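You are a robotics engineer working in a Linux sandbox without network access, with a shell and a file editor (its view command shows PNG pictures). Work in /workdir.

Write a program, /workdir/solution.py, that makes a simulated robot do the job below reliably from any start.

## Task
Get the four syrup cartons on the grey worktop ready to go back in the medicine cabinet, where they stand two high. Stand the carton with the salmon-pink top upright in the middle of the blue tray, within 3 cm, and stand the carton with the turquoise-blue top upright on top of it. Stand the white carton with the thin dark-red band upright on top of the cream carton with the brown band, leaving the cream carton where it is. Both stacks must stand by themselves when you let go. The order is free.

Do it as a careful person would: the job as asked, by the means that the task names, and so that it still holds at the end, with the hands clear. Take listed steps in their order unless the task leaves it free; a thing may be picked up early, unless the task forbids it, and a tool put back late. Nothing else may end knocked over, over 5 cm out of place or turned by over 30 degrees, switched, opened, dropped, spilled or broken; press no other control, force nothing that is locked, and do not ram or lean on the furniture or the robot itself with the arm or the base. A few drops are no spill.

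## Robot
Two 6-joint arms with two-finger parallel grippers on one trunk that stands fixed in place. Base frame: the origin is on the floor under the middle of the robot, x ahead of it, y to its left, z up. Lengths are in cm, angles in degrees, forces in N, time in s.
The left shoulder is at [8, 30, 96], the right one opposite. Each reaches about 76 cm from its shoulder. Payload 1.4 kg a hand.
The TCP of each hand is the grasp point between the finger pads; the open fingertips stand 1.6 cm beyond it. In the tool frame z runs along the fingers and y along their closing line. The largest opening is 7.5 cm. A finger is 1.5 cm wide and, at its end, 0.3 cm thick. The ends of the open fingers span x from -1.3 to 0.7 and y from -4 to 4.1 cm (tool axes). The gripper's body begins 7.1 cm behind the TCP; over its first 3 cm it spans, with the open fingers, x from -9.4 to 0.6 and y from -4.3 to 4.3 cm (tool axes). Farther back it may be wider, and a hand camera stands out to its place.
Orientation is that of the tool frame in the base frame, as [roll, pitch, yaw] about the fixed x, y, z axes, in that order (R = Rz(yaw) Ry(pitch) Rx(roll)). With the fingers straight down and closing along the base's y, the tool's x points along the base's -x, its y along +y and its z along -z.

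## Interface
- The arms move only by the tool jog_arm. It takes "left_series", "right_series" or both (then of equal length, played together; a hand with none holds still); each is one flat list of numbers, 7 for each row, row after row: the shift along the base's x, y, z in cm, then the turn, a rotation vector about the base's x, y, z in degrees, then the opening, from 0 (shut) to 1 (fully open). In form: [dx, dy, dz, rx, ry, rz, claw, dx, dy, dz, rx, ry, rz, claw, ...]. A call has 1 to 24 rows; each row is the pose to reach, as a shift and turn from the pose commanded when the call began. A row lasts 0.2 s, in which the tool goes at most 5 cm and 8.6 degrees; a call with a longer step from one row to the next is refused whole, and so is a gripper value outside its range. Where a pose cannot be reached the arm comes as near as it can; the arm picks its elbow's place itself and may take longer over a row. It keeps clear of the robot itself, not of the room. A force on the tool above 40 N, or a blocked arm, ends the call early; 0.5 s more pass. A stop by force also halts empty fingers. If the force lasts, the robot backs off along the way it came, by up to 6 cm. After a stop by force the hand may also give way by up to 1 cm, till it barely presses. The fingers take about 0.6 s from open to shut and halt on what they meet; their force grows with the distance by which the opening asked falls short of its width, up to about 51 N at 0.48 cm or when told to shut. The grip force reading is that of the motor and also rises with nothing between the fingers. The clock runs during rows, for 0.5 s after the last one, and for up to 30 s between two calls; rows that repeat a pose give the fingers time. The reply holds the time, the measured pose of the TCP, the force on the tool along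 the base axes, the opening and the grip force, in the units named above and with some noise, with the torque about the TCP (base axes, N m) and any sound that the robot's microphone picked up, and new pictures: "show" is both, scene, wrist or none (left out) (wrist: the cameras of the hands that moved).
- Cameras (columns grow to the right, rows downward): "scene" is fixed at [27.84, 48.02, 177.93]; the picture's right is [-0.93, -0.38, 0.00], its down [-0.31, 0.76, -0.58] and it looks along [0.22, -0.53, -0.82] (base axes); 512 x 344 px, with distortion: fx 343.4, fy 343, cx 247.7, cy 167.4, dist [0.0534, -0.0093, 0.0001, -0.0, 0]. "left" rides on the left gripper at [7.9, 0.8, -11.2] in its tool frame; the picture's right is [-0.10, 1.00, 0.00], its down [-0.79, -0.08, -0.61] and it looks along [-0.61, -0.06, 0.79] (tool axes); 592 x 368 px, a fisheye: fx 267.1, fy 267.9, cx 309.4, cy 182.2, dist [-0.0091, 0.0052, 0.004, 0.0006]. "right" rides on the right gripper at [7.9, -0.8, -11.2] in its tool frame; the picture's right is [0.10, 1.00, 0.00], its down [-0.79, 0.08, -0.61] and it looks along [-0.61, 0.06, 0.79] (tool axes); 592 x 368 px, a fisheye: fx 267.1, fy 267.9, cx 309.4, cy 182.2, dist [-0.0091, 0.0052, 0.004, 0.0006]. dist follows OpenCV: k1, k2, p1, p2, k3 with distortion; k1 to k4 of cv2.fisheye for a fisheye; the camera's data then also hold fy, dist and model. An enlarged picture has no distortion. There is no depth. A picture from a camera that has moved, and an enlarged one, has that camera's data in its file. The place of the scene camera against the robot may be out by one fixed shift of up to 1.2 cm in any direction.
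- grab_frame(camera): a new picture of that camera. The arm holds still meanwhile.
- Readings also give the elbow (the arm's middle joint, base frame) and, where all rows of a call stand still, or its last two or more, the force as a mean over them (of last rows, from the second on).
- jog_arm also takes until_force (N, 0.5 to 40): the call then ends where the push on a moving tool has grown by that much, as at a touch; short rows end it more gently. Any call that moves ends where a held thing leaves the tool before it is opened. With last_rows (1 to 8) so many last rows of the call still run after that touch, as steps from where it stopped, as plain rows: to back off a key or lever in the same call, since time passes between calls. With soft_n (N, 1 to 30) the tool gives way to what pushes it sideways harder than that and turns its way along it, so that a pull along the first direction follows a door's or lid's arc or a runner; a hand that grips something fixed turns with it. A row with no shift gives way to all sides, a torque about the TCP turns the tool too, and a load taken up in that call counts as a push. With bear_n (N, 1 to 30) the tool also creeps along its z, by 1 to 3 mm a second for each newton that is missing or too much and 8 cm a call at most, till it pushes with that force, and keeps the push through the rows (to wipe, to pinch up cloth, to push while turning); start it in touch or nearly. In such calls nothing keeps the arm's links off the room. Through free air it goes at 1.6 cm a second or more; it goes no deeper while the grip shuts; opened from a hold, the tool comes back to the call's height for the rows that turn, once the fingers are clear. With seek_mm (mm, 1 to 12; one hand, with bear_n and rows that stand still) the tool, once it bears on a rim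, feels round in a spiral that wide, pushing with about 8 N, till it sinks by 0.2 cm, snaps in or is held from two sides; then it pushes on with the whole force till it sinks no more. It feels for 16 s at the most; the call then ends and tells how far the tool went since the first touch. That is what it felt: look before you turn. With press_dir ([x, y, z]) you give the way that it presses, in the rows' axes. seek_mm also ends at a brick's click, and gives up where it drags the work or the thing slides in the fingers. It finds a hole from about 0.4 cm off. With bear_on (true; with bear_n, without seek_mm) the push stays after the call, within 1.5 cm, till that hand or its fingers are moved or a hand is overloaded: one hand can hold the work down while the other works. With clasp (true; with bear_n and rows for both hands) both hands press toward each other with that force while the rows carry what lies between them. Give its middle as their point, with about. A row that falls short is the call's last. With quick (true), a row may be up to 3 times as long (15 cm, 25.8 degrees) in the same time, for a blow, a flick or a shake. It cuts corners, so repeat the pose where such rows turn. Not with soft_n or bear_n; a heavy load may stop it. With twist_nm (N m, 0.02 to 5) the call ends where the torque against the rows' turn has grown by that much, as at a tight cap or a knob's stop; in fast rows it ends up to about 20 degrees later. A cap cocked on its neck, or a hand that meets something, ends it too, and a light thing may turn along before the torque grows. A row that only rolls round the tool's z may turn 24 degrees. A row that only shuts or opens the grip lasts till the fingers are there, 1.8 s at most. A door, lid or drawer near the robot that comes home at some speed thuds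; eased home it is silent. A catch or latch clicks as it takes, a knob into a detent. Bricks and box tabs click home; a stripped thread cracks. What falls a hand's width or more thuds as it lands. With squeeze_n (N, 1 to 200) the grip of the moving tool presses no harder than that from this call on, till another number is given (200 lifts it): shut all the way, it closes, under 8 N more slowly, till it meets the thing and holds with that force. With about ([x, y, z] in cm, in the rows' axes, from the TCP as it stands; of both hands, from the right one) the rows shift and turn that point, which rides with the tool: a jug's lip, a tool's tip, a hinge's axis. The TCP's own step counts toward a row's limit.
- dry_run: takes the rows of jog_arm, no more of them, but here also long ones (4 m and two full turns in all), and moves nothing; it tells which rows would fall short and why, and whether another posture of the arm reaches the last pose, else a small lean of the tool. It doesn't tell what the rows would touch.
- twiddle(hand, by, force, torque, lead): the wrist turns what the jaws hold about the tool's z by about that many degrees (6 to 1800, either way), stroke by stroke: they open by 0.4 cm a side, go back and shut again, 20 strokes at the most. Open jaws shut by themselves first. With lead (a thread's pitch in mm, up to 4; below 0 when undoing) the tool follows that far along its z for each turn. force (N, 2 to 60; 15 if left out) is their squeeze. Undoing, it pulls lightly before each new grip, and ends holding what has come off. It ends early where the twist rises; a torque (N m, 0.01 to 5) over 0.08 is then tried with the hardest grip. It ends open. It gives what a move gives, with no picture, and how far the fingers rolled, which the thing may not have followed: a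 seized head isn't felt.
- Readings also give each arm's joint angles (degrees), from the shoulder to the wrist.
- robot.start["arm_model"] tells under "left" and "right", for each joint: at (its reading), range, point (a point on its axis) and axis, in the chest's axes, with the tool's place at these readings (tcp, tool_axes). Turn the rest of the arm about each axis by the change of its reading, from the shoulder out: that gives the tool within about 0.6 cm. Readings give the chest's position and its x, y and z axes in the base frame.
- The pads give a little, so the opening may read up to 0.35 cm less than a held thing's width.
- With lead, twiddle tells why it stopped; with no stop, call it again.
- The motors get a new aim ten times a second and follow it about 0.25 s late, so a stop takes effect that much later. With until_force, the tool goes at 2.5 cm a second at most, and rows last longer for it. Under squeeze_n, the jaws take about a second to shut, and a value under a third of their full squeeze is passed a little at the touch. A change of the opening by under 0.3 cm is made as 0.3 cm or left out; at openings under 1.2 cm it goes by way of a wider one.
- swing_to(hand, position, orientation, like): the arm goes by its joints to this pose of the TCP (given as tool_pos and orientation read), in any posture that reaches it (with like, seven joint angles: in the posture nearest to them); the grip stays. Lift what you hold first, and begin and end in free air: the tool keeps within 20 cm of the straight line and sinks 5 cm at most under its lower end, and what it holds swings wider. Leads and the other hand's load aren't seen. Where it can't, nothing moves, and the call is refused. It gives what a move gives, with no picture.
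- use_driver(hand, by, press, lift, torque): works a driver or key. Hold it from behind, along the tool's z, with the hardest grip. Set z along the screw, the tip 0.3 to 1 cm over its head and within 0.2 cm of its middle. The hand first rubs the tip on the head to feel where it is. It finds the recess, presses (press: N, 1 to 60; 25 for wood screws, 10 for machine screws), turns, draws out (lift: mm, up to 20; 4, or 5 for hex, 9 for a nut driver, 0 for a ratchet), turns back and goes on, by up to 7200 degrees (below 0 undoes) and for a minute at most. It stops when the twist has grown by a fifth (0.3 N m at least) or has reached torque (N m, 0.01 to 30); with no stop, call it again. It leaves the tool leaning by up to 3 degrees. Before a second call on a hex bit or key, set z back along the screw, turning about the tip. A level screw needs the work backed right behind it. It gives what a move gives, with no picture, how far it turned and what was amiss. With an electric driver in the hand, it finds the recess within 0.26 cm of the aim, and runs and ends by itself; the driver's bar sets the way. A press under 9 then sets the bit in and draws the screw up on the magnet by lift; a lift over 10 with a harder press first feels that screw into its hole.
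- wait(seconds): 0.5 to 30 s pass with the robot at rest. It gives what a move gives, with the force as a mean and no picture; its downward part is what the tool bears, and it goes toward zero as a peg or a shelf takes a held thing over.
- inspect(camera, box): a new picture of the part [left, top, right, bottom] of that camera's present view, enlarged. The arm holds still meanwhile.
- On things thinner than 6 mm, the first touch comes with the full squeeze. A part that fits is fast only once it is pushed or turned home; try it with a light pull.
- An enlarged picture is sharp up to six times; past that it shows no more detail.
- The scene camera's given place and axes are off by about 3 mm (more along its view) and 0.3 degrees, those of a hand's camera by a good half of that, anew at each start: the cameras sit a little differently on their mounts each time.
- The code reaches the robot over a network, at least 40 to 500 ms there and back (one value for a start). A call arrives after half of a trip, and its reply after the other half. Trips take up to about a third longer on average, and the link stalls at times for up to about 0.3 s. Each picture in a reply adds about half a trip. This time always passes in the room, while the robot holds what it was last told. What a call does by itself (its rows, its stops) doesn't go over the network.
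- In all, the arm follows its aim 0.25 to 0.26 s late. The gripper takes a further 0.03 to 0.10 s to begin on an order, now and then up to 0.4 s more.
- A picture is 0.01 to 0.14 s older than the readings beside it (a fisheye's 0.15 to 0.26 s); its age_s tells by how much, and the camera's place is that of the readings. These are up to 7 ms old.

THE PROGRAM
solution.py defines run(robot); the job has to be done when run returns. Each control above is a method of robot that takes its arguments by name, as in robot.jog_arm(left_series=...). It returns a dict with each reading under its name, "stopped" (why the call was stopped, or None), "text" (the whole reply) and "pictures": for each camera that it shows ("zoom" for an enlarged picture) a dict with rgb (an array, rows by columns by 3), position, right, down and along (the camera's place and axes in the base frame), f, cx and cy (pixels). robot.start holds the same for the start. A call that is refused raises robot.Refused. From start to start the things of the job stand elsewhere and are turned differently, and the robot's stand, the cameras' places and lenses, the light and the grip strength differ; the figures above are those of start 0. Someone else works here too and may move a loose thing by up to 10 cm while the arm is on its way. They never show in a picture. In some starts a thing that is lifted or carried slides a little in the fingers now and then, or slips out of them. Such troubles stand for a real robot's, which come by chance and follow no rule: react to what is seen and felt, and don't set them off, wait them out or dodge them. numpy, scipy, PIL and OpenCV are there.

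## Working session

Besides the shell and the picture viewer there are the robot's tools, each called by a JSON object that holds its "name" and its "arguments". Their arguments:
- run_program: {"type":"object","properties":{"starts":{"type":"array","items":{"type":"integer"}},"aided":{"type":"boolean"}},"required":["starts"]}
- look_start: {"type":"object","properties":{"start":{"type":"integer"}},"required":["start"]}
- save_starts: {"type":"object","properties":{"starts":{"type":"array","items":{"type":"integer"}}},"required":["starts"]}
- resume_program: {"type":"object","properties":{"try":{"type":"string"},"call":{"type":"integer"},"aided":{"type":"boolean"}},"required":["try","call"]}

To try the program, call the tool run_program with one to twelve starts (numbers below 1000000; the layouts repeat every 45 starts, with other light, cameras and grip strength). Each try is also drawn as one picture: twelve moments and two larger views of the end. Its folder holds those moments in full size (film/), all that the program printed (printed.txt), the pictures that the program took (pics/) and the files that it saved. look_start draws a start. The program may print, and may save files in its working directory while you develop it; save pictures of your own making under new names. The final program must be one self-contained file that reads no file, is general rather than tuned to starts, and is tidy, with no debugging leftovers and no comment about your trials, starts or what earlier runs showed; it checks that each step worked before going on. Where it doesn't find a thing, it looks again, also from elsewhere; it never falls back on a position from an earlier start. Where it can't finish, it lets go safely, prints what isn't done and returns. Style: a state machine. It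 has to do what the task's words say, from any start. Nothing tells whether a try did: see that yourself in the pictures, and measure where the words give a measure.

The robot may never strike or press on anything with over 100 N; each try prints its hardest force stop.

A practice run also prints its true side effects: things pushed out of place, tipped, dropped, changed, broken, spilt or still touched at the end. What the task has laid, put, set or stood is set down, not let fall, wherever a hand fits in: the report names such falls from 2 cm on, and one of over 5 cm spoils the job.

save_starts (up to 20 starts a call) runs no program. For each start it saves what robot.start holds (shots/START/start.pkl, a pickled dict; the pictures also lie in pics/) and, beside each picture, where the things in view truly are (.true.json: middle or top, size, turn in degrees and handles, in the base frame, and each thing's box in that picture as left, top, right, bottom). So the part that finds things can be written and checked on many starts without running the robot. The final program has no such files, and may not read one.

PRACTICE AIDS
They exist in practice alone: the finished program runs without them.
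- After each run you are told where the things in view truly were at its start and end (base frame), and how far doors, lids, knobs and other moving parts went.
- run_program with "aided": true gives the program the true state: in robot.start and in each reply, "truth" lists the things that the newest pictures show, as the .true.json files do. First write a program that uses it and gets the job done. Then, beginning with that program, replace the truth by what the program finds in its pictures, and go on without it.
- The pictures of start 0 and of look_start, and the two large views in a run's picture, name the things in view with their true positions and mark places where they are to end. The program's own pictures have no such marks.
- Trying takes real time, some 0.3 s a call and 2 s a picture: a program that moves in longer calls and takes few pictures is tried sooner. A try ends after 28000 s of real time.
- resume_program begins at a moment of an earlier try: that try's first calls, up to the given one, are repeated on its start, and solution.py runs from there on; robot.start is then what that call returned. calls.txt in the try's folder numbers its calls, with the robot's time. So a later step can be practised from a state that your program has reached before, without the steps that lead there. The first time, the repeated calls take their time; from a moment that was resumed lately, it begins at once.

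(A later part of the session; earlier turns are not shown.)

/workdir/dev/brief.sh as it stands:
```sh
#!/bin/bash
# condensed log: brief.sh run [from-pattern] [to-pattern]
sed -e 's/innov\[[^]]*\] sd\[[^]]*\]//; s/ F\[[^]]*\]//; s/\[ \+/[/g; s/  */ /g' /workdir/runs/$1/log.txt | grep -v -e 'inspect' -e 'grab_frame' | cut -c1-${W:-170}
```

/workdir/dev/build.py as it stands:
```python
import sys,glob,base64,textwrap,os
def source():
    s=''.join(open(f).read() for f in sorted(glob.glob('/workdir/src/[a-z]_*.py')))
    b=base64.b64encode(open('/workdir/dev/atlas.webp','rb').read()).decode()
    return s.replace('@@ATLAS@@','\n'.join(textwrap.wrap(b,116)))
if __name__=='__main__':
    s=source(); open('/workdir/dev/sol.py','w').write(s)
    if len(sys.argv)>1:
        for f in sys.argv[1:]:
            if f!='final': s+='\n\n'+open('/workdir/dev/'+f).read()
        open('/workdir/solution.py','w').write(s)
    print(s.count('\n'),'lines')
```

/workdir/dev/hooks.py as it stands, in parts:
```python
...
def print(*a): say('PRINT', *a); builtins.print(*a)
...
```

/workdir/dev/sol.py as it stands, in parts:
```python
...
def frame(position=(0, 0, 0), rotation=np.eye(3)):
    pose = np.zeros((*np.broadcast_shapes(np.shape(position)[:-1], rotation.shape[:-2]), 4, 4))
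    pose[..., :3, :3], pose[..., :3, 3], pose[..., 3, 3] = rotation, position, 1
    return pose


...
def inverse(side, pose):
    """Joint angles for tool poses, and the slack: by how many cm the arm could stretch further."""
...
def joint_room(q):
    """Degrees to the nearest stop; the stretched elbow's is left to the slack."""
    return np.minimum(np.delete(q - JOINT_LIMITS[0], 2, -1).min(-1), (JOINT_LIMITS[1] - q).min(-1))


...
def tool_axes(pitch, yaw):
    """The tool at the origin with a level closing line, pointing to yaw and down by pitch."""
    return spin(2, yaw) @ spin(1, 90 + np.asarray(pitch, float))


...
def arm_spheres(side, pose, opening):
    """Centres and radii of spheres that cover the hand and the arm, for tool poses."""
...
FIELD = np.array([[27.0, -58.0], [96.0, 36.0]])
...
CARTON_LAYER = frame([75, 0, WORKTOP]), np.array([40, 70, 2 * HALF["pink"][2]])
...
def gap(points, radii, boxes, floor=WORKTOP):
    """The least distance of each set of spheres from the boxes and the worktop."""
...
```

```bash
cd /workdir/dev; ls ../runs | tail -13; W=190 ./brief.sh 027_start224 | head -130
```

```text
026_start223
027_start212
027_start224
027_start225
027_start227
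027_start228
027_start231
027_start232
027_start233
027_start235
027_start238
027_start239
027_start241
== clear_view 
 #1 t3.5 l 14r d[-4.01 -0.08 16.42] -> [35.74 30.21 105.12] err[0.29 0.03 -0.10] 0.6deg sl11.33 o7.5 g0.1 
 #2 t7.1 l 14r d[-8.74 -0.21 6.88] -> [26.82 30.17 112.08] err[-0.18 0.17 0.08] 0.7deg sl17.28 o7.5 g0.0 
 #3 t12.8 r 24r d[-3.32 0.04 23.55] -> [27.20 -30.21 112.08] err[0.20 -0.21 0.08] 0.5deg sl17.20 o7.5 g0.0 
== survey 
 tray scene True q1.00 [75.32 -7.30] T err[-0.08 0.20]
 identify scene pink at[47.80 -16.00 92.70] tilt0 True q0.69/23 q0.37/12 q0.09/3 q0.37/12 T err[-0.08 1.09 -0.00]
 identify scene turquoise at[44.60 -22.00 92.50] tilt0 True q0.72/22 q0.13/4 q0.04/1 q0.41/13 T err[-0.06 0.91 0.00]
 identify scene white at[56.20 14.00 92.35] tilt0 True q0.82/29 q0.03/1 q0.60/22 q0.49/17 T err[0.11 0.77 0.05]
 identify scene cream at[45.80 -0.40 92.35] tilt0 True q0.86/41 q0.14/6 q0.39/17 q0.02/1 T err[0.05 0.77 0.05]
 left white True q0.03/1 q0.59/30 T err[0.17 0.56 0.05]
 left turquoise True q0.59/29 T err[0.07 0.39 -0.00]
 left cream True q0.58/19 T err[0.21 0.22 0.06]
 left pink True q0.73/32 T err[0.13 0.29 -0.00]
 right cream True q0.02/1 q0.78/26 T err[0.18 0.12 0.06]
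 right pink True q0.69/19 T err[0.13 0.01 -0.00]
 right turquoise True q0.84/23 T err[0.17 0.07 -0.00]
 right white True q0.73/16 T err[0.26 -0.03 0.05]
PRINT SHIFT turquoise [-7.59 1.53] False
== choose 
 PLAN tu r c15 p55 s0.0 b4.5 l0 None[37.63 -5.30] | pi r c14 p15 s0.6 b2.5 l4 tray[73.57 -8.63] | tu r c9 p20 s0.6 b3.5 l4 pink[73.15 -8.52] | wh l c0 p32 s0.0 b4.5 l0 cream[46.17 -1.17] 40.
== approach turquoise
 route clear 3.9 top 112 0.1s
 #11 t55.6 r 21r d[10.14 8.81 -9.74] -> [36.89 -21.33 102.08] err[-0.45 0.07 -0.26] 1.0deg sl14.20 o7.5 g0.2 
 right cream True q0.80/29 T err[0.39 0.02 0.06]
 right white True q0.84/29 T err[0.38 -0.03 0.05]
 right pink True q0.62/16 T err[0.39 -0.00 -0.00]
 right turquoise False q0.04/1 q0.04/1 T err[-7.23 1.60 -0.00]
 scene turquoise False q0.00/0 q0.00/0 T err[-7.23 1.60 -0.00]
 scene pink True q0.61/10 T err[0.38 0.02 -0.00]
 left turquoise False q0.00/0 q0.00/0 T err[-7.23 1.61 -0.00]
 left pink True q0.92/37 T err[0.44 0.01 0.00]
 scene cream True q0.86/40 T err[0.46 0.06 0.06]
 scene turquoise False q0.01/0 q0.01/0 T err[-7.18 1.60 -0.01]
 scene white True q0.74/25 T err[0.48 -0.01 0.05]
 scene pink True q0.61/19 T err[0.44 -0.00 0.00]
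 tray scene True q1.00 [75.89 -7.61] T err[0.40 -0.24]
 scene turquoise False q0.00/0 q0.00/0 T err[-7.18 1.59 -0.01]
 scene pink True q0.62/10 T err[0.43 0.00 -0.00]
TROUBLE no longer in place: turquoise
PRINT Setback: no longer in place: turquoise.
== recover turquoise
== survey turquoise
 scene cream True q0.74/34 T err[0.44 0.06 0.06]
 scene white True q0.69/23 T err[0.48 0.00 0.05]
 scene pink True q0.49/15 T err[0.43 0.00 -0.00]
 identify scene turquoise at[45.40 -22.80 92.50] tilt0 True q0.40/12 q0.68/20 q0.18/5 q0.07/3 T err[0.41 0.02 0.00]
 left white True q0.60/31 T err[0.48 -0.01 0.05]
 left turquoise True q0.60/32 T err[0.42 0.03 -0.00]
 left cream True q0.57/19 T err[0.45 0.04 0.06]
 left pink True q0.73/32 T err[0.44 -0.01 0.00]
 right cream True q0.80/29 T err[0.46 0.04 0.06]
 right turquoise True q0.74/24 T err[0.43 0.04 -0.00]
 right white True q0.85/29 T err[0.50 -0.01 0.05]
 right pink True q0.60/16 T err[0.44 -0.01 -0.00]
== choose turquoise
 PLAN tu r c22 p42 s1.2 b4.5 l0 None[37.63 -5.30] | pi r c15 p25 s1.2 b4.5 l4 tray[74.42 -9.46] | tu r c11 p15 s0.0 b2.5 l4 pink[74.07 -9.40] | wh l c0 p32 s0.0 b4.5 l0 cream[46.36 -1.16] 21
== approach turquoise
 route clear 3.3 top 103 0.1s
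 #21 t87.2 r 9r d[6.93 -1.65 0.29] -> [44.04 -22.75 102.55] err[0.22 0.23 0.18] 0.6deg sl16.20 o7.5 g0.0 
 right cream True q0.82/27 T err[0.46 0.04 0.06]
 right pink True q0.77/22 T err[0.45 -0.01 0.00]
 right turquoise True q0.89/16 T err[0.44 0.04 -0.00]
 right white True q0.86/13 T err[0.51 -0.00 0.05]
 scene turquoise True q0.74/20 T err[0.44 0.03 -0.00]
 scene pink True q0.69/14 T err[0.46 -0.00 0.00]
 left turquoise True q0.86/44 T err[0.45 0.04 -0.00]
 left pink True q0.93/38 T err[0.49 -0.00 0.00]
 left cream True q0.81/23 T err[0.51 0.04 0.06]
 scene cream True q0.87/41 T err[0.51 0.04 0.06]
 scene white True q0.76/26 T err[0.56 -0.01 0.04]
 scene pink True q0.57/18 T err[0.49 -0.01 0.00]
 scene turquoise True q0.60/17 T err[0.46 0.03 -0.00]
 tray scene True q1.00 [75.98 -7.71] T err[0.50 -0.26]
 #26 t91.6 r 4r d[0.00 0.00 0.00] -> [44.06 -22.76 102.43] err[0.02 -0.01 -0.12] 0.1deg sl16.27 o6.7 g0.1 
 #27 t93.4 r 5r d[-0.18 -0.33 -1.55] -> [43.93 -23.00 100.92] err[0.05 0.09 0.04] 0.3deg sl17.58 o6.7 g0.1 
 right cream True q0.82/28 T err[0.51 0.03 0.07]
 right pink True q0.72/23 T err[0.48 -0.01 0.00]
 right turquoise True q0.86/19 T err[0.46 0.03 -0.00]
 right white True q0.90/11 T err[0.55 -0.01 0.04]
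 #29 t97.4 r 13r d[-0.08 -0.11 -8.05] -> [43.76 -23.20 93.22] err[-0.09 -0.09 0.35] 0.6deg sl23.09 o6.7 g0.0 
== grasp turquoise
 right turquoise True q0.72/24 T err[0.46 0.03 -0.00]
 right cream True q0.83/28 T err[0.51 0.03 0.07]
 right pink True q0.63/11 T err[0.49 -0.02 0.00]
 #31 t100.8 r 4r d[0.00 0.00 0.00] -> [43.81 -23.14 93.12] err[0.05 0.06 -0.10] 0.3deg sl23.12 o4.49 g18.1 
 #32 t102.8 r 6r d[0.01 0.00 3.51] -> [43.06 -23.36 94.96] err[-0.76 -0.22 -1.67] 3.2deg sl21.23 o4.49 g18.4 
 #33 t104.9 r 6r d[0.76 0.23 1.67] -> [43.90 -23.01 96.65] err[0.08 0.12 0.02] 0.2deg sl20.80 o4.49 g18.3 
 right cream True q0.84/27 T err[0.51 0.04 0.07]
 right turquoise True q0.70/22 grip[1.28 -0.04 1.26] p41.5 tilt0.2 low90.49 T err[0.49 0.08 0.00]
 right pink True q0.74/22 T err[0.49 -0.02 0.00]
== choose turquoise
 PLAN tu r c16 p41 s1.3 b4.2 l0 None[41.13 10.70] | pi r c15 p25 s1.2 b4.5 l4 tray[74.50 -9.46] | tu r c11 p15 s0.6 b2.5 l4 pink[74.14 -9.40] | wh l c0 p32 s0.0 b4.5 l0 cream[46.41 -1.17] 14
== carry turquoise
 route clear 1.8 top 109 0.1s
 #35 t123.8 r 16r d[1.45 15.06 11.02] -> [45.54 -8.41 108.17] err[0.19 -0.46 0.50] 0.8deg sl8.39 o4.49 g17.9 
 #36 t127.9 r 16r d[-5.60 17.60 -10.19] -> [39.98 9.07 98.16] err[0.04 -0.12 0.18] 0.2deg sl9.63 o4.49 g17.8 
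 right white True q0.79/38 T err[0.59 -0.02 0.04]
 right turquoise True q0.68/21 grip[1.30 -0.03 1.30] p41.2 tilt0.3 low92.03 T err[0.39 -0.07 0.05]
 right cream True q0.87/20 T err[0.57 0.00 0.07]
 scene turquoise True q0.71/14 grip[1.34 -0.04 1.32] p41.2 tilt0.3 low91.98 T err[0.55 0.02 -0.01]
 scene cream True q0.95/6 T err[0.57 -0.01 0.06]
 left white True q0.86/45 T err[0.62 -0.04 0.05]
 left pink True q0.85/32 T err[0.56 -0.05 0.00]
 left turquoise True q0.79/28 grip[1.33 -0.05 1.31] p41.2 tilt0.2 low92.01 T err[0.56 -0.01 0.02]
 left cream True q0.75/12 T err[0.59 -0.01 0.06]
 scene cream True q0.85/40 T err[0.59 -0.01 0.06]
 scene white True q0.76/26 T err[0.64 -0.04 0.04]
 scene pink True q0.59/20 T err[0.56 -0.05 0.00]
 scene turquoise True q0.55/9 q0.55/9 grip[1.33 -0.05 1.31] p41.2 tilt0.2 low92.01 T err[0.66 -0.00 0.02]
 tray scene True q1.00 [76.08 -7.74] T err[0.59 -0.30]
== set_down turquoise
 #41 t132.2 r 3r d[-0.16 -0.08 -1.00] -> [39.90 8.99 97.16] err[0.08 -0.00 0.00] 0.3deg sl10.25 o4.49 g18.1 
 #42 t133.6 r 3r d[-0.11 -0.02 -1.00] -> [39.79 8.93 96.10] err[-0.00 -0.04 -0.06] 0.3deg sl10.92 o4.49 g18.1 
 #43 t135.1 r 3r d[-0.03 0.03 -0.98] -> [39.76 8.83 95.29] err[-0.00 -0.13 0.17] 0.2deg sl11.48 o4.49 g17.8 
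 #44 t136.5 r 3r d[-0.01 0.10 -0.72] -> [39.84 9.01 94.86] err[0.09 0.08 0.29] 0.5deg sl11.69 o4.49 g18.6 
 #45 t137.9 r 3r d[-0.06 -0.03 -0.58] -> [39.80 8.98 94.34] err[0.02 -0.00 0.06] 0.3deg sl11.93 o4.49 g17.7 
 #46 t139.3 r 3r d[-0.04 -0.01 -0.50] -> [39.74 9.03 93.63] err[-0.02 0.06 -0.21] 0.2deg sl12.09 o4.49 g18.3 
 #47 t140.7 r 3r d[0.01 -0.04 -0.50] -> [39.78 9.05 93.43] err[0.03 0.06 0.30] 0.1deg sl12.14 o4.49 g18.0 
 #48 t142.1 r 3r d[-0.02 -0.05 -0.50] -> [39.86 9.16 93.12] err[0.10 0.16 0.19] 0.6deg sl12.41 o4.49 g18.1 
 #49 t143.5 r 3r d[0.00 0.00 -0.50] -> [39.99 9.31 93.06] err[0.13 0.15 0.44] 0.8deg sl12.60 o4.49 g18.3 
 right cream True q0.80/28 T err[0.59 -0.01 0.06]
 right turquoise True q0.67/21 grip[1.33 0.00 1.31] p41.0 tilt1.2 low86.97 T err[0.52 0.03 0.02] tilt=1
 right white True q0.78/28 T err[0.64 -0.03 0.05]
 scene cream True q0.91/20 T err[0.59 -0.02 0.06]
 scene turquoise True q0.73/9 grip[1.35 -0.00 1.32] p41.2 tilt1.4 low86.95 T err[0.61 0.02 0.01] tilt=1
 left white True q0.91/35 T err[0.64 -0.04 0.05]
 left turquoise True q0.76/28 grip[1.34 -0.01 1.30] p41.2 tilt1.5 low86.98 T err[0.62 0.00 0.04] tilt=1
 left pink True q0.70/11 T err[0.56 -0.06 0.00]
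 scene cream True q0.83/39 T err[0.59 -0.02 0.06]
```

```bash
cd /workdir/dev; W=190 ./brief.sh 027_start224 | sed -n '130,420p' | grep -v -E '^ (left|right|scene) (cream|white|pink|turquoise) True' | head -120
```

```text
 tray scene True q0.99 [76.07 -7.76] T err[0.61 -0.31]
== release turquoise
 #54 t148.0 r 4r d[0.00 0.00 0.00] -> [40.06 9.40 93.07] err[0.07 0.09 0.01] 0.4deg sl12.66 o7.49 g0.0 
 right turquoise False q0.07/2 q0.07/2 T err[1.71 -0.08 0.30] tilt=12
 #56 t151.6 r 10r d[0.01 0.02 7.01] -> [39.91 9.31 98.63] err[-0.16 -0.11 -1.45] 1.1deg sl9.68 o7.49 g0.0 heard: thud
 right turquoise False q0.01/0 q0.01/0 T err[14.31 4.82 90.30] tilt=90
 scene turquoise False q0.00/0 q0.00/0 T err[14.31 4.82 90.30] tilt=90
 left turquoise False q0.01/0 q0.01/0 T err[14.31 4.82 90.30] tilt=90
 scene turquoise False q0.01/0 q0.01/0 T err[14.31 4.82 90.30] tilt=90
TROUBLE no longer in place: turquoise
PRINT Setback: no longer in place: turquoise.
== recover turquoise
 #61 t157.1 r 7r d[0.01 0.01 5.00] -> [39.98 9.47 104.55] err[0.06 0.15 0.92] 1.0deg sl6.55 o7.49 g0.1 
== survey turquoise
 identify scene turquoise at[61.40 -22.40 92.50] tilt0 False q0.09/3 q0.02/1 q0.03/1 q0.03/1 
 identify scene turquoise at[86.20 -23.60 92.50] tilt0 False q0.05/1 q0.03/1 q0.02/1 q0.01/0 
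 identify scene turquoise at[85.40 -20.00 92.50] tilt0 False q0.02/1 q0.04/1 q0.01/0 q0.03/1 
 identify scene turquoise at[76.60 -22.40 92.50] tilt0 False q0.01/0 q0.02/1 q0.03/1 q0.02/0 
 identify scene turquoise at[71.80 -22.40 92.50] tilt0 False q0.01/0 q0.02/1 q0.02/1 q0.02/0 
 identify scene turquoise at[81.00 -22.40 92.50] tilt0 False q0.01/0 q0.02/1 q0.02/1 q0.01/0 
 identify scene turquoise at[68.20 -22.40 92.50] tilt0 False q0.01/0 q0.03/1 q0.02/1 q0.01/0 
 identify scene turquoise at[40.20 -36.00 92.50] tilt0 False q0.17/2 q0.02/0 q0.00/0 q0.01/0 
 identify left turquoise at[44.60 13.60 92.50] tilt0 False q0.09/4 q0.07/4 q0.04/2 q0.10/5 
 identify left turquoise at[63.40 14.00 92.50] tilt0 False q0.05/2 q0.01/0 q0.04/1 q0.03/1 
 identify left turquoise at[43.80 6.40 92.50] tilt0 False q0.02/1 q0.03/1 q0.04/1 q0.01/0 
 identify left turquoise at[63.80 9.20 92.50] tilt0 False q0.04/1 q0.03/1 q0.05/1 q0.00/0 
 identify left turquoise at[49.00 6.80 92.50] tilt0 False q0.12/5 q0.00/0 q0.01/1 q0.01/1 
 identify left turquoise at[49.80 10.80 92.50] tilt0 False q0.12/5 q0.01/0 q0.02/1 q0.01/0 
 identify left turquoise at[52.60 7.20 92.50] tilt0 False q0.11/5 q0.04/2 q0.02/1 q0.04/2 
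 identify left turquoise at[48.20 14.00 92.50] tilt0 False q0.07/3 q0.04/2 q0.02/1 q0.02/1 
 identify right turquoise at[59.40 -2.40 92.50] tilt0 False q0.07/1 q0.02/1 q0.13/2 q0.03/1 
 identify right turquoise at[52.60 0.80 92.50] tilt0 False q0.15/2 q0.01/0 q0.03/1 q0.02/0 
 identify right turquoise at[59.80 -6.00 92.50] tilt0 False q0.05/1 q0.02/0 q0.03/0 q0.03/0 
 identify right turquoise at[57.40 1.20 92.50] tilt0 False q0.02/0 q0.03/0 q0.01/0 q0.09/1 
 identify right turquoise at[51.80 -3.20 92.50] tilt0 False q0.04/0 q0.06/1 q0.06/1 q0.00/0 
 identify right turquoise at[56.20 -4.00 92.50] tilt0 False q0.03/1 q0.05/1 q0.03/0 q0.03/1 
 identify right turquoise at[49.80 3.20 92.50] tilt0 False q0.02/0 q0.01/0 q0.02/0 q0.01/0 
 identify right turquoise at[67.80 24.00 92.50] tilt0 False q0.00/0 q0.00/0 q0.00/0 q0.00/0 
== look_closer turquoise
 route clear 7.7 top 112 0.1s
 #89 t188.3 r 24r d[-13.60 -39.07 7.34] -> [26.65 -29.64 112.19] err[0.27 -0.04 0.30] 0.6deg sl16.63 o7.49 g0.0 
 identify scene turquoise at[61.40 -22.40 92.50] tilt0 False q0.09/3 q0.01/0 q0.02/1 q0.02/1 
 identify scene turquoise at[87.00 -22.40 92.50] tilt0 False q0.05/2 q0.02/1 q0.01/0 q0.02/1 
 identify scene turquoise at[83.00 -20.00 92.50] tilt0 False q0.02/1 q0.01/0 q0.01/0 q0.02/1 
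 identify scene turquoise at[75.40 -22.40 92.50] tilt0 False q0.02/1 q0.02/1 q0.02/1 q0.02/1 
 identify scene turquoise at[67.80 -22.40 92.50] tilt0 False q0.02/1 q0.02/0 q0.02/1 q0.02/1 
 identify scene turquoise at[84.20 -24.80 92.50] tilt0 False q0.02/1 q0.02/1 q0.05/2 q0.02/1 
 identify scene turquoise at[79.40 -24.80 92.50] tilt0 False q0.01/1 q0.02/1 q0.02/1 q0.02/1 
 identify scene turquoise at[71.40 -22.00 92.50] tilt0 False q0.01/0 q0.01/1 q0.01/0 q0.01/0 
 identify scene turquoise at[56.20 1.20 89.25] tilt90 False q0.12/5 q0.07/3 q0.05/3 q0.11/5 q0.03/1 q0.00/0 q0.01/0 q0.02/1 
 identify scene turquoise at[55.80 -12.80 89.25] tilt90 False q0.14/6 q0.05/3 q0.08/4 q0.14/6 q0.04/2 q0.03/2 q0.01/0 q0.01/0 
 identify scene turquoise at[56.20 -5.20 89.25] tilt90 False q0.12/5 q0.02/1 q0.06/3 q0.12/5 q0.02/1 q0.01/0 q0.01/0 q0.01/0 
 identify scene turquoise at[56.20 -8.80 89.25] tilt90 False q0.14/7 q0.07/3 q0.09/4 q0.15/7 q0.04/2 q0.04/2 q0.01/1 q0.01/1 
 identify scene turquoise at[63.00 -24.80 89.25] tilt90 False q0.06/2 q0.05/1 q0.04/1 q0.05/2 q0.02/1 q0.01/0 q0.02/0 q0.02/1 
 identify scene turquoise at[94.60 -19.20 89.25] tilt90 False q0.01/1 q0.02/1 q0.01/0 q0.02/1 q0.01/0 q0.02/1 q0.01/0 q0.02/1 
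 identify scene turquoise at[56.60 -16.80 89.25] tilt90 False q0.10/5 q0.12/5 q0.06/3 q0.07/4 q0.05/3 q0.02/1 q0.01/1 q0.03/1 
 identify scene turquoise at[95.40 -15.60 89.25] tilt90 False q0.03/1 q0.03/1 q0.03/1 q0.02/1 q0.01/0 q0.02/1 q0.01/0 q0.04/2 
 identify scene turquoise at[56.20 1.20 89.25] tilt90 False q0.12/5 q0.07/3 q0.05/3 q0.11/5 q0.03/2 q0.02/1 q0.01/0 q0.01/1 
 identify scene turquoise at[56.20 -8.00 89.25] tilt90 False q0.12/5 q0.01/0 q0.06/3 q0.11/5 q0.03/2 q0.03/1 q0.01/0 q0.02/1 
 identify scene turquoise at[55.80 -13.20 89.25] tilt90 False q0.14/6 q0.03/2 q0.08/4 q0.14/6 q0.03/2 q0.03/1 q0.02/1 q0.02/1 
 identify scene turquoise at[63.00 -24.80 89.25] tilt90 False q0.06/2 q0.07/2 q0.06/2 q0.05/2 q0.02/1 q0.01/0 q0.01/0 q0.02/1 
 identify scene turquoise at[56.20 -4.40 89.25] tilt90 False q0.12/5 q0.12/5 q0.05/3 q0.06/3 q0.01/1 q0.01/1 q0.01/1 q0.03/1 
 identify scene turquoise at[56.60 -16.80 89.25] tilt90 False q0.11/5 q0.11/5 q0.05/3 q0.08/4 q0.04/2 q0.02/1 q0.02/1 q0.02/1 
 identify scene turquoise at[59.00 4.80 89.25] tilt90 False q0.06/2 q0.05/2 q0.02/1 q0.07/2 q0.02/1 q0.01/0 q0.01/0 q0.01/0 
 identify scene turquoise at[64.60 7.20 89.25] tilt90 False q0.12/3 q0.13/3 q0.12/3 q0.04/1 q0.03/1 q0.05/1 q0.05/1 q0.05/1 
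 identify scene turquoise at[55.80 -1.20 89.25] tilt90 False q0.12/5 q0.07/4 q0.06/3 q0.11/5 q0.03/1 q0.03/1 q0.01/0 q0.01/0 
 identify scene turquoise at[55.80 -13.60 89.25] tilt90 False q0.11/5 q0.03/2 q0.09/4 q0.11/5 q0.04/2 q0.03/2 q0.01/0 q0.02/1 
 identify scene turquoise at[56.20 -8.00 89.25] tilt90 False q0.11/5 q0.06/3 q0.06/3 q0.11/5 q0.02/1 q0.01/1 q0.02/1 q0.01/0 
 identify scene turquoise at[57.80 4.00 89.25] tilt90 False q0.07/3 q0.07/3 q0.07/3 q0.03/1 q0.01/0 q0.01/0 q0.01/0 q0.03/1 
 identify scene turquoise at[66.60 7.20 89.25] tilt90 False q0.13/3 q0.12/3 q0.14/3 q0.10/2 q0.03/1 q0.01/0 q0.01/0 q0.05/1 
 identify scene turquoise at[59.40 -10.80 89.25] tilt90 False q0.03/2 q0.02/1 q0.03/1 q0.04/2 q0.01/0 q0.02/1 q0.01/1 q0.01/0 
 identify scene turquoise at[71.40 7.20 89.25] tilt90 False q0.15/3 q0.12/3 q0.14/3 q0.15/3 q0.02/0 q0.05/1 q0.01/0 q0.06/1 
 identify scene turquoise at[59.40 -16.00 89.25] tilt90 False q0.05/3 q0.03/1 q0.01/1 q0.02/1 q0.01/0 q0.02/1 q0.01/1 q0.02/1 
 identify scene turquoise at[56.20 1.20 89.25] tilt90 False q0.11/5 q0.06/3 q0.06/3 q0.12/5 q0.03/1 q0.01/0 q0.01/0 q0.02/1 
 identify scene turquoise at[62.60 -24.80 89.25] tilt90 False q0.07/2 q0.05/1 q0.04/2 q0.05/1 q0.02/1 q0.02/0 q0.01/0 q0.01/0 
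 identify scene turquoise at[94.60 -19.60 89.25] tilt90 False q0.01/1 q0.01/1 q0.02/1 q0.02/1 q0.01/0 q0.02/1 q0.02/1 q0.02/1 
 identify scene turquoise at[56.60 -3.20 89.25] tilt90 False q0.11/5 q0.01/1 q0.06/3 q0.11/5 q0.02/1 q0.03/1 q0.01/0 q0.01/0 
 identify scene turquoise at[57.00 -8.40 89.25] tilt90 False q0.14/7 q0.04/2 q0.07/4 q0.14/7 q0.04/2 q0.03/2 q0.02/1 q0.01/1 
 identify scene turquoise at[95.40 -15.60 89.25] tilt90 False q0.03/1 q0.03/1 q0.03/1 q0.05/2 q0.02/1 q0.02/1 q0.02/0 q0.04/2 
 identify scene turquoise at[67.40 -24.40 89.25] tilt90 False q0.05/1 q0.06/2 q0.05/1 q0.03/1 q0.02/1 q0.00/0 q0.02/1 q0.02/1 
 identify scene turquoise at[87.40 -24.80 89.25] tilt90 False q0.07/2 q0.05/1 q0.03/1 q0.06/2 q0.02/1 q0.01/0 q0.02/0 q0.02/0 
 identify scene turquoise at[56.20 1.20 89.25] tilt90 False q0.11/5 q0.07/3 q0.05/3 q0.12/5 q0.03/1 q0.01/0 q0.01/1 q0.01/0 
 identify scene turquoise at[56.20 -8.80 89.25] tilt90 False q0.14/7 q0.07/3 q0.09/5 q0.14/6 q0.04/2 q0.04/2 q0.02/1 q0.01/1 
 identify scene turquoise at[55.80 -13.20 89.25] tilt90 False q0.14/6 q0.14/6 q0.03/2 q0.08/4 q0.03/2 q0.02/1 q0.01/0 q0.04/2 
 identify scene turquoise at[56.60 -19.20 89.25] tilt90 False q0.10/4 q0.10/4 q0.05/2 q0.08/4 q0.06/3 q0.01/1 q0.01/1 q0.01/0 
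 identify scene turquoise at[56.20 -4.40 89.25] tilt90 False q0.11/5 q0.06/3 q0.06/3 q0.11/5 q0.03/2 q0.04/2 q0.01/0 q0.01/1 
 identify scene turquoise at[89.40 7.20 89.25] tilt90 False q0.12/3 q0.13/3 q0.11/3 q0.12/3 q0.02/0 q0.05/2 q0.01/0 q0.03/1 
 identify scene turquoise at[60.20 -19.60 89.25] tilt90 False q0.02/1 q0.02/1 q0.02/1 q0.01/1 q0.01/1 q0.01/1 q0.01/1 q0.01/0 
 identify scene turquoise at[95.00 -10.80 89.25] tilt90 False q0.02/1 q0.06/3 q0.04/2 q0.04/2 q0.01/0 q0.03/1 q0.01/1 q0.01/0 
== look_round turquoise
 route clear 9.0 top 122 0.1s
 #144 t280.7 l 13r d[14.93 -10.22 8.76] -> [41.66 19.92 120.99] err[-0.06 0.00 0.20] 0.9deg sl1.81 o7.5 g0.1 
 route clear 9.0 top 122 0.1s
 #145 t282.2 l 3r d[0.03 0.01 -0.20] -> [41.67 19.96 120.87] err[-0.02 0.03 0.08] 0.2deg sl1.71 o7.5 g0.1 
 route clear 9.0 top 122 0.1s
 #146 t283.8 l 3r d[0.02 -0.03 -0.08] -> [41.71 19.93 120.82] err[0.02 -0.00 0.03] 0.2deg sl1.70 o7.5 g0.1 
TROUBLE the left arm didn't arrive
PRINT Setback: the left arm didn't arrive.
== recover turquoise
== survey turquoise
 identify scene turquoise at[61.40 -22.40 92.50] tilt0 False q0.07/2 q0.01/0 q0.03/1 q0.03/1 
 identify scene turquoise at[86.20 -23.60 92.50] tilt0 False q0.05/2 q0.03/1 q0.01/0 q0.02/1 
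 identify scene turquoise at[85.40 -20.00 92.50] tilt0 False q0.02/1 q0.01/0 q0.02/1 q0.02/1 
 identify scene turquoise at[81.80 -20.00 92.50] tilt0 False q0.02/1 q0.01/0 q0.01/0 q0.01/1 
 identify scene turquoise at[75.40 -22.40 92.50] tilt0 False q0.03/1 q0.02/1 q0.02/1 q0.02/1 
 identify scene turquoise at[65.80 -22.40 92.50] tilt0 False q0.03/1 q0.02/1 q0.03/1 q0.02/1 
 identify scene turquoise at[70.20 -22.40 92.50] tilt0 False q0.02/0 q0.02/1 q0.02/1 q0.01/0 
 identify scene turquoise at[80.60 -24.80 92.50] tilt0 False q0.02/1 q0.02/1 q0.04/2 q0.02/1 
 identify left turquoise at[57.00 -0.80 92.50] tilt0 False q0.10/5 q0.02/1 q0.03/1 q0.03/1 
 identify left turquoise at[53.40 -5.20 92.50] tilt0 False q0.04/1 q0.01/0 q0.02/1 q0.02/1 
 identify left turquoise at[57.40 4.00 92.50] tilt0 False q0.09/4 q0.02/1 q0.04/1 q0.03/1 
 identify left turquoise at[57.00 -4.80 92.50] tilt0 False q0.10/5 q0.03/1 q0.03/1 q0.02/1 
 identify left turquoise at[71.40 8.00 92.50] tilt0 False q0.05/1 q0.03/1 q0.03/1 q0.01/0 
 identify left turquoise at[60.20 8.00 92.50] tilt0 False q0.09/2 q0.02/1 q0.04/1 q0.04/1 
 identify left turquoise at[75.00 6.80 92.50] tilt0 False q0.08/3 q0.01/1 q0.01/1 q0.02/1 
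 identify left turquoise at[64.60 8.40 92.50] tilt0 False q0.06/1 q0.01/0 q0.04/1 q0.01/0 
 identify right turquoise at[54.20 -11.20 92.50] tilt0 False q0.01/0 q0.03/1 q0.02/0 q0.02/0 
 identify right turquoise at[43.80 -22.00 92.50] tilt0 False q0.05/1 q0.03/1 q0.05/1 q0.10/3 
 identify right turquoise at[44.60 -15.60 92.50] tilt0 False q0.03/1 q0.04/2 q0.03/1 q0.04/1 
 identify right turquoise at[49.40 -20.80 92.50] tilt0 False q0.05/2 q0.01/0 q0.02/1 q0.02/1 
```

View /workdir/runs/027_start224/film.png

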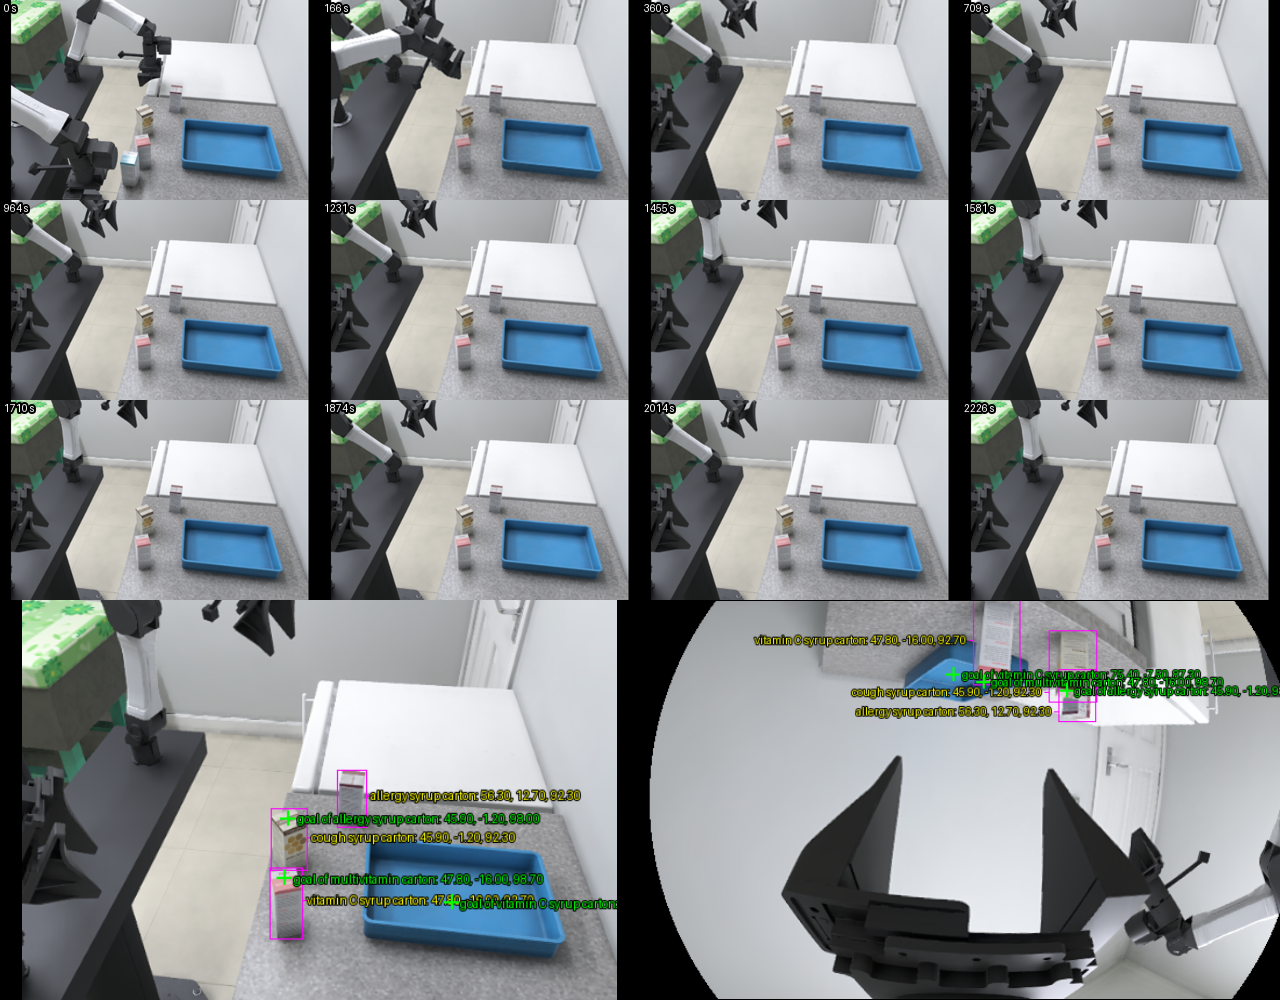

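```bash
cd /workdir/dev; python build.py; cat > /tmp/t.py <<'E'
import sys; sys.path.insert(0,'/workdir/dev')
from sol import *
np.set_printoptions(precision=1, suppress=True, linewidth=200)
print(FIELD)
for p in (50,55,62,70,80):
  for x in (26,30,34,38):
    row=[]
    for z in (102,105,108,111,114):
        T=frame([x,20,z])@tool_axes(p,-22)
        q,s=inverse('left',T)
        c=gap(*arm_spheres('left',T,7.5),[CARTON_LAYER])
        row.append(f"z{z}: r{joint_room(q):.0f} s{s:.0f} c{c:.0f}")
    print(p,x,' | '.join(row))
E
python /tmp/t.py; grep -n -B14 -A14 'TROUBLE the right arm stopped' <(W=200 ./brief.sh 027_start239 | grep -v -E '^ (left|right|scene) (cream|white|pink|turquoise) True')
```

```text
1715 lines
[[ 27. -58.]
 [ 96.  36.]]
50 26 z102: r33 s23 c7 | z105: r27 s20 c8 | z108: r22 s17 c9 | z111: r16 s14 c10 | z114: r10 s11 c10
50 30 z102: r38 s22 c3 | z105: r32 s19 c6 | z108: r26 s16 c9 | z111: r20 s13 c10 | z114: r13 s11 c10
50 34 z102: r42 s20 c2 | z105: r35 s18 c5 | z108: r29 s15 c8 | z111: r22 s12 c10 | z114: r15 s9 c10
50 38 z102: r44 s18 c2 | z105: r38 s16 c5 | z108: r31 s13 c8 | z111: r24 s10 c10 | z114: r17 s8 c10
55 26 z102: r29 s22 c7 | z105: r23 s19 c9 | z108: r17 s16 c10 | z111: r11 s13 c10 | z114: r4 s10 c10
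55 30 z102: r33 s20 c4 | z105: r27 s17 c6 | z108: r20 s15 c9 | z111: r14 s12 c10 | z114: r7 s9 c10
55 34 z102: r36 s18 c2 | z105: r30 s16 c5 | z108: r23 s13 c8 | z111: r16 s10 c10 | z114: r9 s8 c10
55 38 z102: r38 s16 c2 | z105: r31 s14 c5 | z108: r24 s11 c8 | z111: r17 s9 c10 | z114: r9 s6 c10
62 26 z102: r23 s20 c7 | z105: r17 s17 c9 | z108: r10 s14 c10 | z111: r4 s11 c10 | z114: r-3 s8 c10
62 30 z102: r26 s18 c4 | z105: r20 s15 c6 | z108: r13 s13 c9 | z111: r6 s10 c10 | z114: r-1 s7 c10
62 34 z102: r28 s16 c2 | z105: r21 s13 c5 | z108: r15 s11 c8 | z111: r7 s8 c10 | z114: r-0 s6 c10
62 38 z102: r29 s14 c2 | z105: r22 s11 c5 | z108: r15 s9 c8 | z111: r7 s6 c10 | z114: r-1 s4 c10
70 26 z102: r16 s17 c7 | z105: r10 s15 c9 | z108: r3 s12 c10 | z111: r-4 s9 c10 | z114: r-11 s6 c10
70 30 z102: r18 s16 c4 | z105: r12 s13 c6 | z108: r5 s10 c9 | z111: r-3 s8 c10 | z114: r-11 s5 c10
70 34 z102: r19 s13 c2 | z105: r12 s11 c5 | z108: r5 s8 c8 | z111: r-3 s6 c10 | z114: r-12 s3 c10
70 38 z102: r19 s11 c2 | z105: r12 s9 c5 | z108: r4 s6 c8 | z111: r-4 s4 c10 | z114: r-16 s1 c10
80 26 z102: r8 s15 c7 | z105: r1 s12 c9 | z108: r-6 s10 c10 | z111: r-13 s7 c10 | z114: r-22 s4 c10
80 30 z102: r9 s13 c4 | z105: r2 s10 c6 | z108: r-6 s8 c9 | z111: r-14 s5 c10 | z114: r-23 s3 c10
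80 34 z102: r8 s10 c2 | z105: r1 s8 c5 | z108: r-7 s6 c8 | z111: r-16 s3 c10 | z114: r-28 s1 c10
80 38 z102: r6 s8 c2 | z105: r-1 s6 c5 | z108: r-10 s3 c8 | z111: r-22 s1 c10 | z114: r-36 s-1 c9
51- right pink None q0.00/0 q0.00/0 T err[-0.33 0.36 0.01]
52- tray scene True q1.00 [70.70 -14.76] T err[-0.30 0.39]
53- #36 t73.9 r 4r d[0.00 0.00 0.00] -> [52.41 -34.09 102.16] err[-0.05 0.04 0.04] 0.3deg sl13.50 o6.01 g0.1 
54- #37 t75.9 r 5r d[-0.22 0.19 -1.42] -> [52.20 -33.93 100.84] err[0.01 -0.03 0.10] 0.4deg sl14.48 o6.01 g0.0 
55- right turquoise False q0.02/0 q0.02/0 T err[-0.34 0.39 -0.00]
56- right pink False q0.01/0 q0.01/0 T err[-0.30 0.37 0.01]
57- right white None q0.00/0 q0.00/0 T err[-0.30 0.32 0.04]
58- #41 t82.2 r 11r d[-0.19 0.10 -7.13] -> [54.01 -33.80 100.08] err[2.00 0.03 6.37] 13.2deg sl17.93 o5.98 g0.0 
59-== grasp pink
60- right cream False q0.01/0 q0.72/18 GATED T err[-0.34 0.39 0.06]
61- right turquoise False q0.02/0 q0.02/0 T err[-0.34 0.39 -0.00]
62- right pink False q0.01/0 q0.01/0 T err[-0.30 0.37 0.01]
63- #46 t90.8 r 18r d[-1.99 -0.02 -6.15] -> [54.90 -33.29 99.50] err[2.88 0.53 5.57] 11.5deg sl16.91 o5.98 g0.2 
64- #47 t95.7 r 17r d[-2.88 -0.53 -5.56] -> [55.96 -32.14 99.89] err[3.94 1.68 5.95] 14.8deg sl16.96 o6.01 g0.4 stopped in row 17 (right hand): the arm was blocked (hand on something outside); the comman
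65:TROUBLE the right arm stopped: stopped in row 17 (right hand): the arm was blocked (hand on something outside); the commanded pose is now the measured one
66-PRINT Setback: the right arm stopped: stopped in row 17 (right hand): the arm was blocked (hand on something outside); the commanded pose is now the measured one.
67-== recover pink
68- #48 t98.3 r 8r d[0.13 -0.04 5.02] -> [55.91 -32.54 102.63] err[-0.18 -0.36 -2.28] 4.2deg sl14.54 o6.01 g0.0 stops so far: 1
69- #49 t100.7 r 7r d[0.18 0.36 2.29] -> [56.20 -32.42 104.65] err[0.11 -0.24 -0.27] 1.0deg sl14.50 o6.01 g0.0 stops so far: 1
70-== survey pink
71- right cream False q0.13/5 q0.79/37 GATED T err[-0.34 0.39 0.06]
72- right white False q0.10/1 q0.11/2 T err[-0.30 0.31 0.04]
73-== choose pink
74- PLAN pi r c9 p25 s0.6 b3.5 l0 tray[70.71 -14.70] | tu r c1 p25 s0.0 b4.5 l0 pink[70.71 -14.70] | wh l c1 p32 s0.0 b4.5 l0 cream[49.16 -13.01] 4.3s [0.21 -0.02]
75-== approach pink
76- route clear 6.0 top 108 0.1s
77- #55 t112.4 r 8r d[-3.95 -1.47 -2.35] -> [52.27 -33.68 103.21] err[0.02 0.21 0.91] 1.2deg sl13.31 o6.01 g0.2 stops so far: 1
78- right white False q0.00/0 q0.00/0 T err[-0.30 0.32 0.04]
79- tray scene True q1.00 [70.63 -14.73] T err[-0.37 0.42]
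```

```bash
cd /workdir/dev; grep -n -B34 -A24 "TROUBLE the white carton didn't" <(W=200 ./brief.sh 027_start227 | grep -v -E '^ (left|right|scene) (pink|turquoise) True'); grep SHIFT ../runs/027_start227/log.txt ../runs/027_start239/log.txt
```

```text
41- left white True q0.80/26 grip[-0.07 0.17 1.09] p42.5 tilt1.5 low89.41 T err[0.49 -0.40 0.04] tilt=2
42-== choose white
43- PLAN wh l c1 p42 s0.2 b4.3 l0 cream[57.34 5.15] | pi r c16 p11 s0.6 b1.5 l4 tray[75.18 1.16] | tu r c22 p9 s1.2 b1.5 l8 pink[74.55 0.88] 0.7s [0.09 0.01]
44-== carry white
45- route clear 2.9 top 113 0.1s
46- #26 t56.2 l 15r d[-4.88 -3.68 11.02] -> [50.31 9.37 106.54] err[0.32 -0.16 -0.27] 1.4deg sl1.58 o4.58 g16.2 
47- #27 t60.7 l 15r d[1.28 -3.32 2.12] -> [51.26 6.13 109.47] err[-0.33 0.08 0.81] 1.3deg sl1.72 o4.58 g15.8 
48- left white True q0.03/1 q0.74/23 grip[-0.03 0.23 1.74] p46.5 tilt4.6 low102.57 T err[0.81 -0.39 -0.07] tilt=5
49- left cream True q0.92/7 T err[0.48 -0.47 0.05]
50- scene cream True q0.80/37 T err[0.48 -0.47 0.05]
51- scene white True q0.79/13 grip[0.01 0.23 1.74] p46.5 tilt4.9 low102.59 T err[0.57 -0.42 -0.03] tilt=5
52- right cream True q0.78/41 T err[0.49 -0.46 0.05]
53- right white True q0.74/26 grip[0.00 0.22 1.74] p46.4 tilt4.7 low102.60 T err[0.59 -0.38 -0.03] tilt=5
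54- scene cream True q0.82/37 T err[0.50 -0.45 0.05]
55- scene white True q0.73/12 grip[0.01 0.22 1.74] p46.4 tilt4.8 low102.59 T err[0.48 -0.38 -0.03] tilt=5
56- tray scene True q1.00 [77.57 1.77] T err[0.53 -0.57]
57-== set_down white
58- #32 t66.0 l 7r d[-0.31 0.17 0.04] -> [51.07 6.11 109.14] err[0.12 -0.19 -0.37] 0.2deg sl0.66 o4.58 g15.7 
59- #33 t67.5 l 3r d[1.15 0.10 -1.00] -> [52.09 6.27 108.45] err[-0.13 0.06 0.31] 0.3deg sl0.46 o4.58 g15.7 
60- #34 t68.9 l 3r d[1.05 -0.04 -1.00] -> [52.95 6.34 107.76] err[-0.19 0.11 0.31] 0.4deg sl0.58 o4.58 g15.9 
61- #35 t70.2 l 3r d[0.97 -0.09 -1.00] -> [53.98 6.24 106.51] err[0.06 -0.01 -0.25] 0.3deg sl0.49 o4.58 g15.7 
62- #36 t71.6 l 3r d[0.92 -0.01 -0.70] -> [54.79 6.21 105.93] err[-0.11 -0.02 0.12] 0.1deg sl0.29 o4.58 g16.1 
63- #37 t73.6 l 3r d[0.58 0.04 -0.51] -> [55.49 6.20 105.26] err[0.12 -0.05 -0.16] 0.2deg sl0.22 o4.58 g16.3 
64- #38 t75.5 l 3r d[0.54 0.04 -0.50] -> [56.07 6.28 104.84] err[0.04 0.04 0.08] 0.2deg sl0.23 o4.58 g16.0 
65- #39 t76.8 l 3r d[0.38 -0.02 -0.50] -> [56.36 6.25 104.39] err[-0.09 -0.01 0.05] 0.3deg sl0.31 o4.58 g15.9 
66- #40 t78.2 l 3r d[0.00 0.00 -0.50] -> [56.34 6.25 104.30] err[-0.02 0.00 0.41] 0.5deg sl0.60 o4.58 g15.9 
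67- left white True q0.73/22 grip[-0.03 0.22 1.70] p45.9 tilt0.3 low97.65 T err[0.63 -0.44 0.02]
68- scene cream True q0.75/23 T err[0.53 -0.46 0.05]
69- scene white True q0.75/13 grip[-0.02 0.22 1.70] p45.8 tilt0.1 low97.65 T err[0.58 -0.43 0.01]
70- right cream True q0.77/39 T err[0.53 -0.43 0.05]
71- right white True q0.76/29 grip[-0.02 0.21 1.70] p45.7 tilt0.1 low97.66 T err[0.59 -0.40 0.01]
72- scene cream True q0.75/22 T err[0.53 -0.42 0.04]
73- scene white True q0.68/12 grip[-0.02 0.21 1.70] p45.8 tilt0.0 low97.66 T err[0.58 -0.39 0.01]
74- tray scene True q1.00 [77.62 1.77] T err[0.58 -0.56]
75:TROUBLE the white carton didn't touch down where it should
76-PRINT Setback: the white carton didn't touch down where it should.
77-== recover white
78- #45 t83.0 l 10r d[-5.79 0.16 4.99] -> [51.26 6.12 107.81] err[0.71 -0.29 -1.48] 1.2deg sl1.22 o4.58 g16.3 
79-== survey white
80- scene cream True q0.62/28 T err[0.53 -0.38 0.05]
81- scene white True q0.66/11 grip[-0.01 0.20 1.69] p45.7 tilt1.2 low101.15 T err[0.46 -0.42 0.06] tilt=1
82- left white True q0.74/22 grip[-0.01 0.23 1.70] p45.8 tilt1.1 low101.12 T err[0.49 -0.38 0.02] tilt=1
83- left cream True q0.95/10 T err[0.51 -0.42 0.05]
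84- right cream True q0.62/33 T err[0.52 -0.44 0.05]
85- right white True q0.50/17 q0.51/17 grip[-0.03 0.23 1.71] p45.7 tilt1.1 low101.09 T err[0.57 -0.39 -0.01] tilt=1
86-PRINT SHIFT pink [-6.11 -4.78] True
87-== choose white
88- PLAN wh l c3 p46 s0.2 b3.6 l0 cream[57.42 5.16] | pi r c16 p11 s0.6 b1.5 l4 tray[75.35 1.15] | tu r c23 p9 s1.2 b1.5 l8 pink[74.72 0.87] 0.7s [0.24 0.08]
89-== carry white
90- route clear 3.6 top 110 0.1s
91- #49 t88.0 l 9r d[1.87 1.84 1.60] -> [52.65 8.26 109.36] err[-0.48 0.30 -0.05] 1.2deg sl1.47 o4.58 g15.9 
92- left pink False q0.01/0 q0.01/0 T err[-5.65 -5.26 0.01]
93- left white True q0.77/23 grip[0.01 0.20 1.69] p45.9 tilt0.8 low102.65 T err[0.58 -0.35 -0.06] tilt=1
94- left cream True q0.78/9 T err[0.53 -0.43 0.05]
95- scene cream True q0.79/36 T err[0.53 -0.43 0.05]
96- scene white True q0.82/16 grip[0.01 0.21 1.69] p45.8 tilt0.8 low102.65 T err[0.55 -0.41 -0.06] tilt=1
97- right cream True q0.77/41 T err[0.53 -0.42 0.05]
98- right pink False q0.08/3 q0.08/3 T err[-5.65 -5.26 0.01]
99- right white True q0.87/24 grip[0.01 0.21 1.69] p45.7 tilt0.9 low102.67 T err[0.54 -0.40 -0.04] tilt=1
../runs/027_start227/log.txt:PRINT SHIFT pink [-6.11 -4.78] True
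../runs/027_start227/log.txt:PRINT SHIFT pink [-4.38  0.02] False
../runs/027_start239/log.txt:PRINT SHIFT turquoise [0.18 5.89] False
../runs/027_start239/log.txt:PRINT SHIFT cream [-6.50 -4.41] True
```

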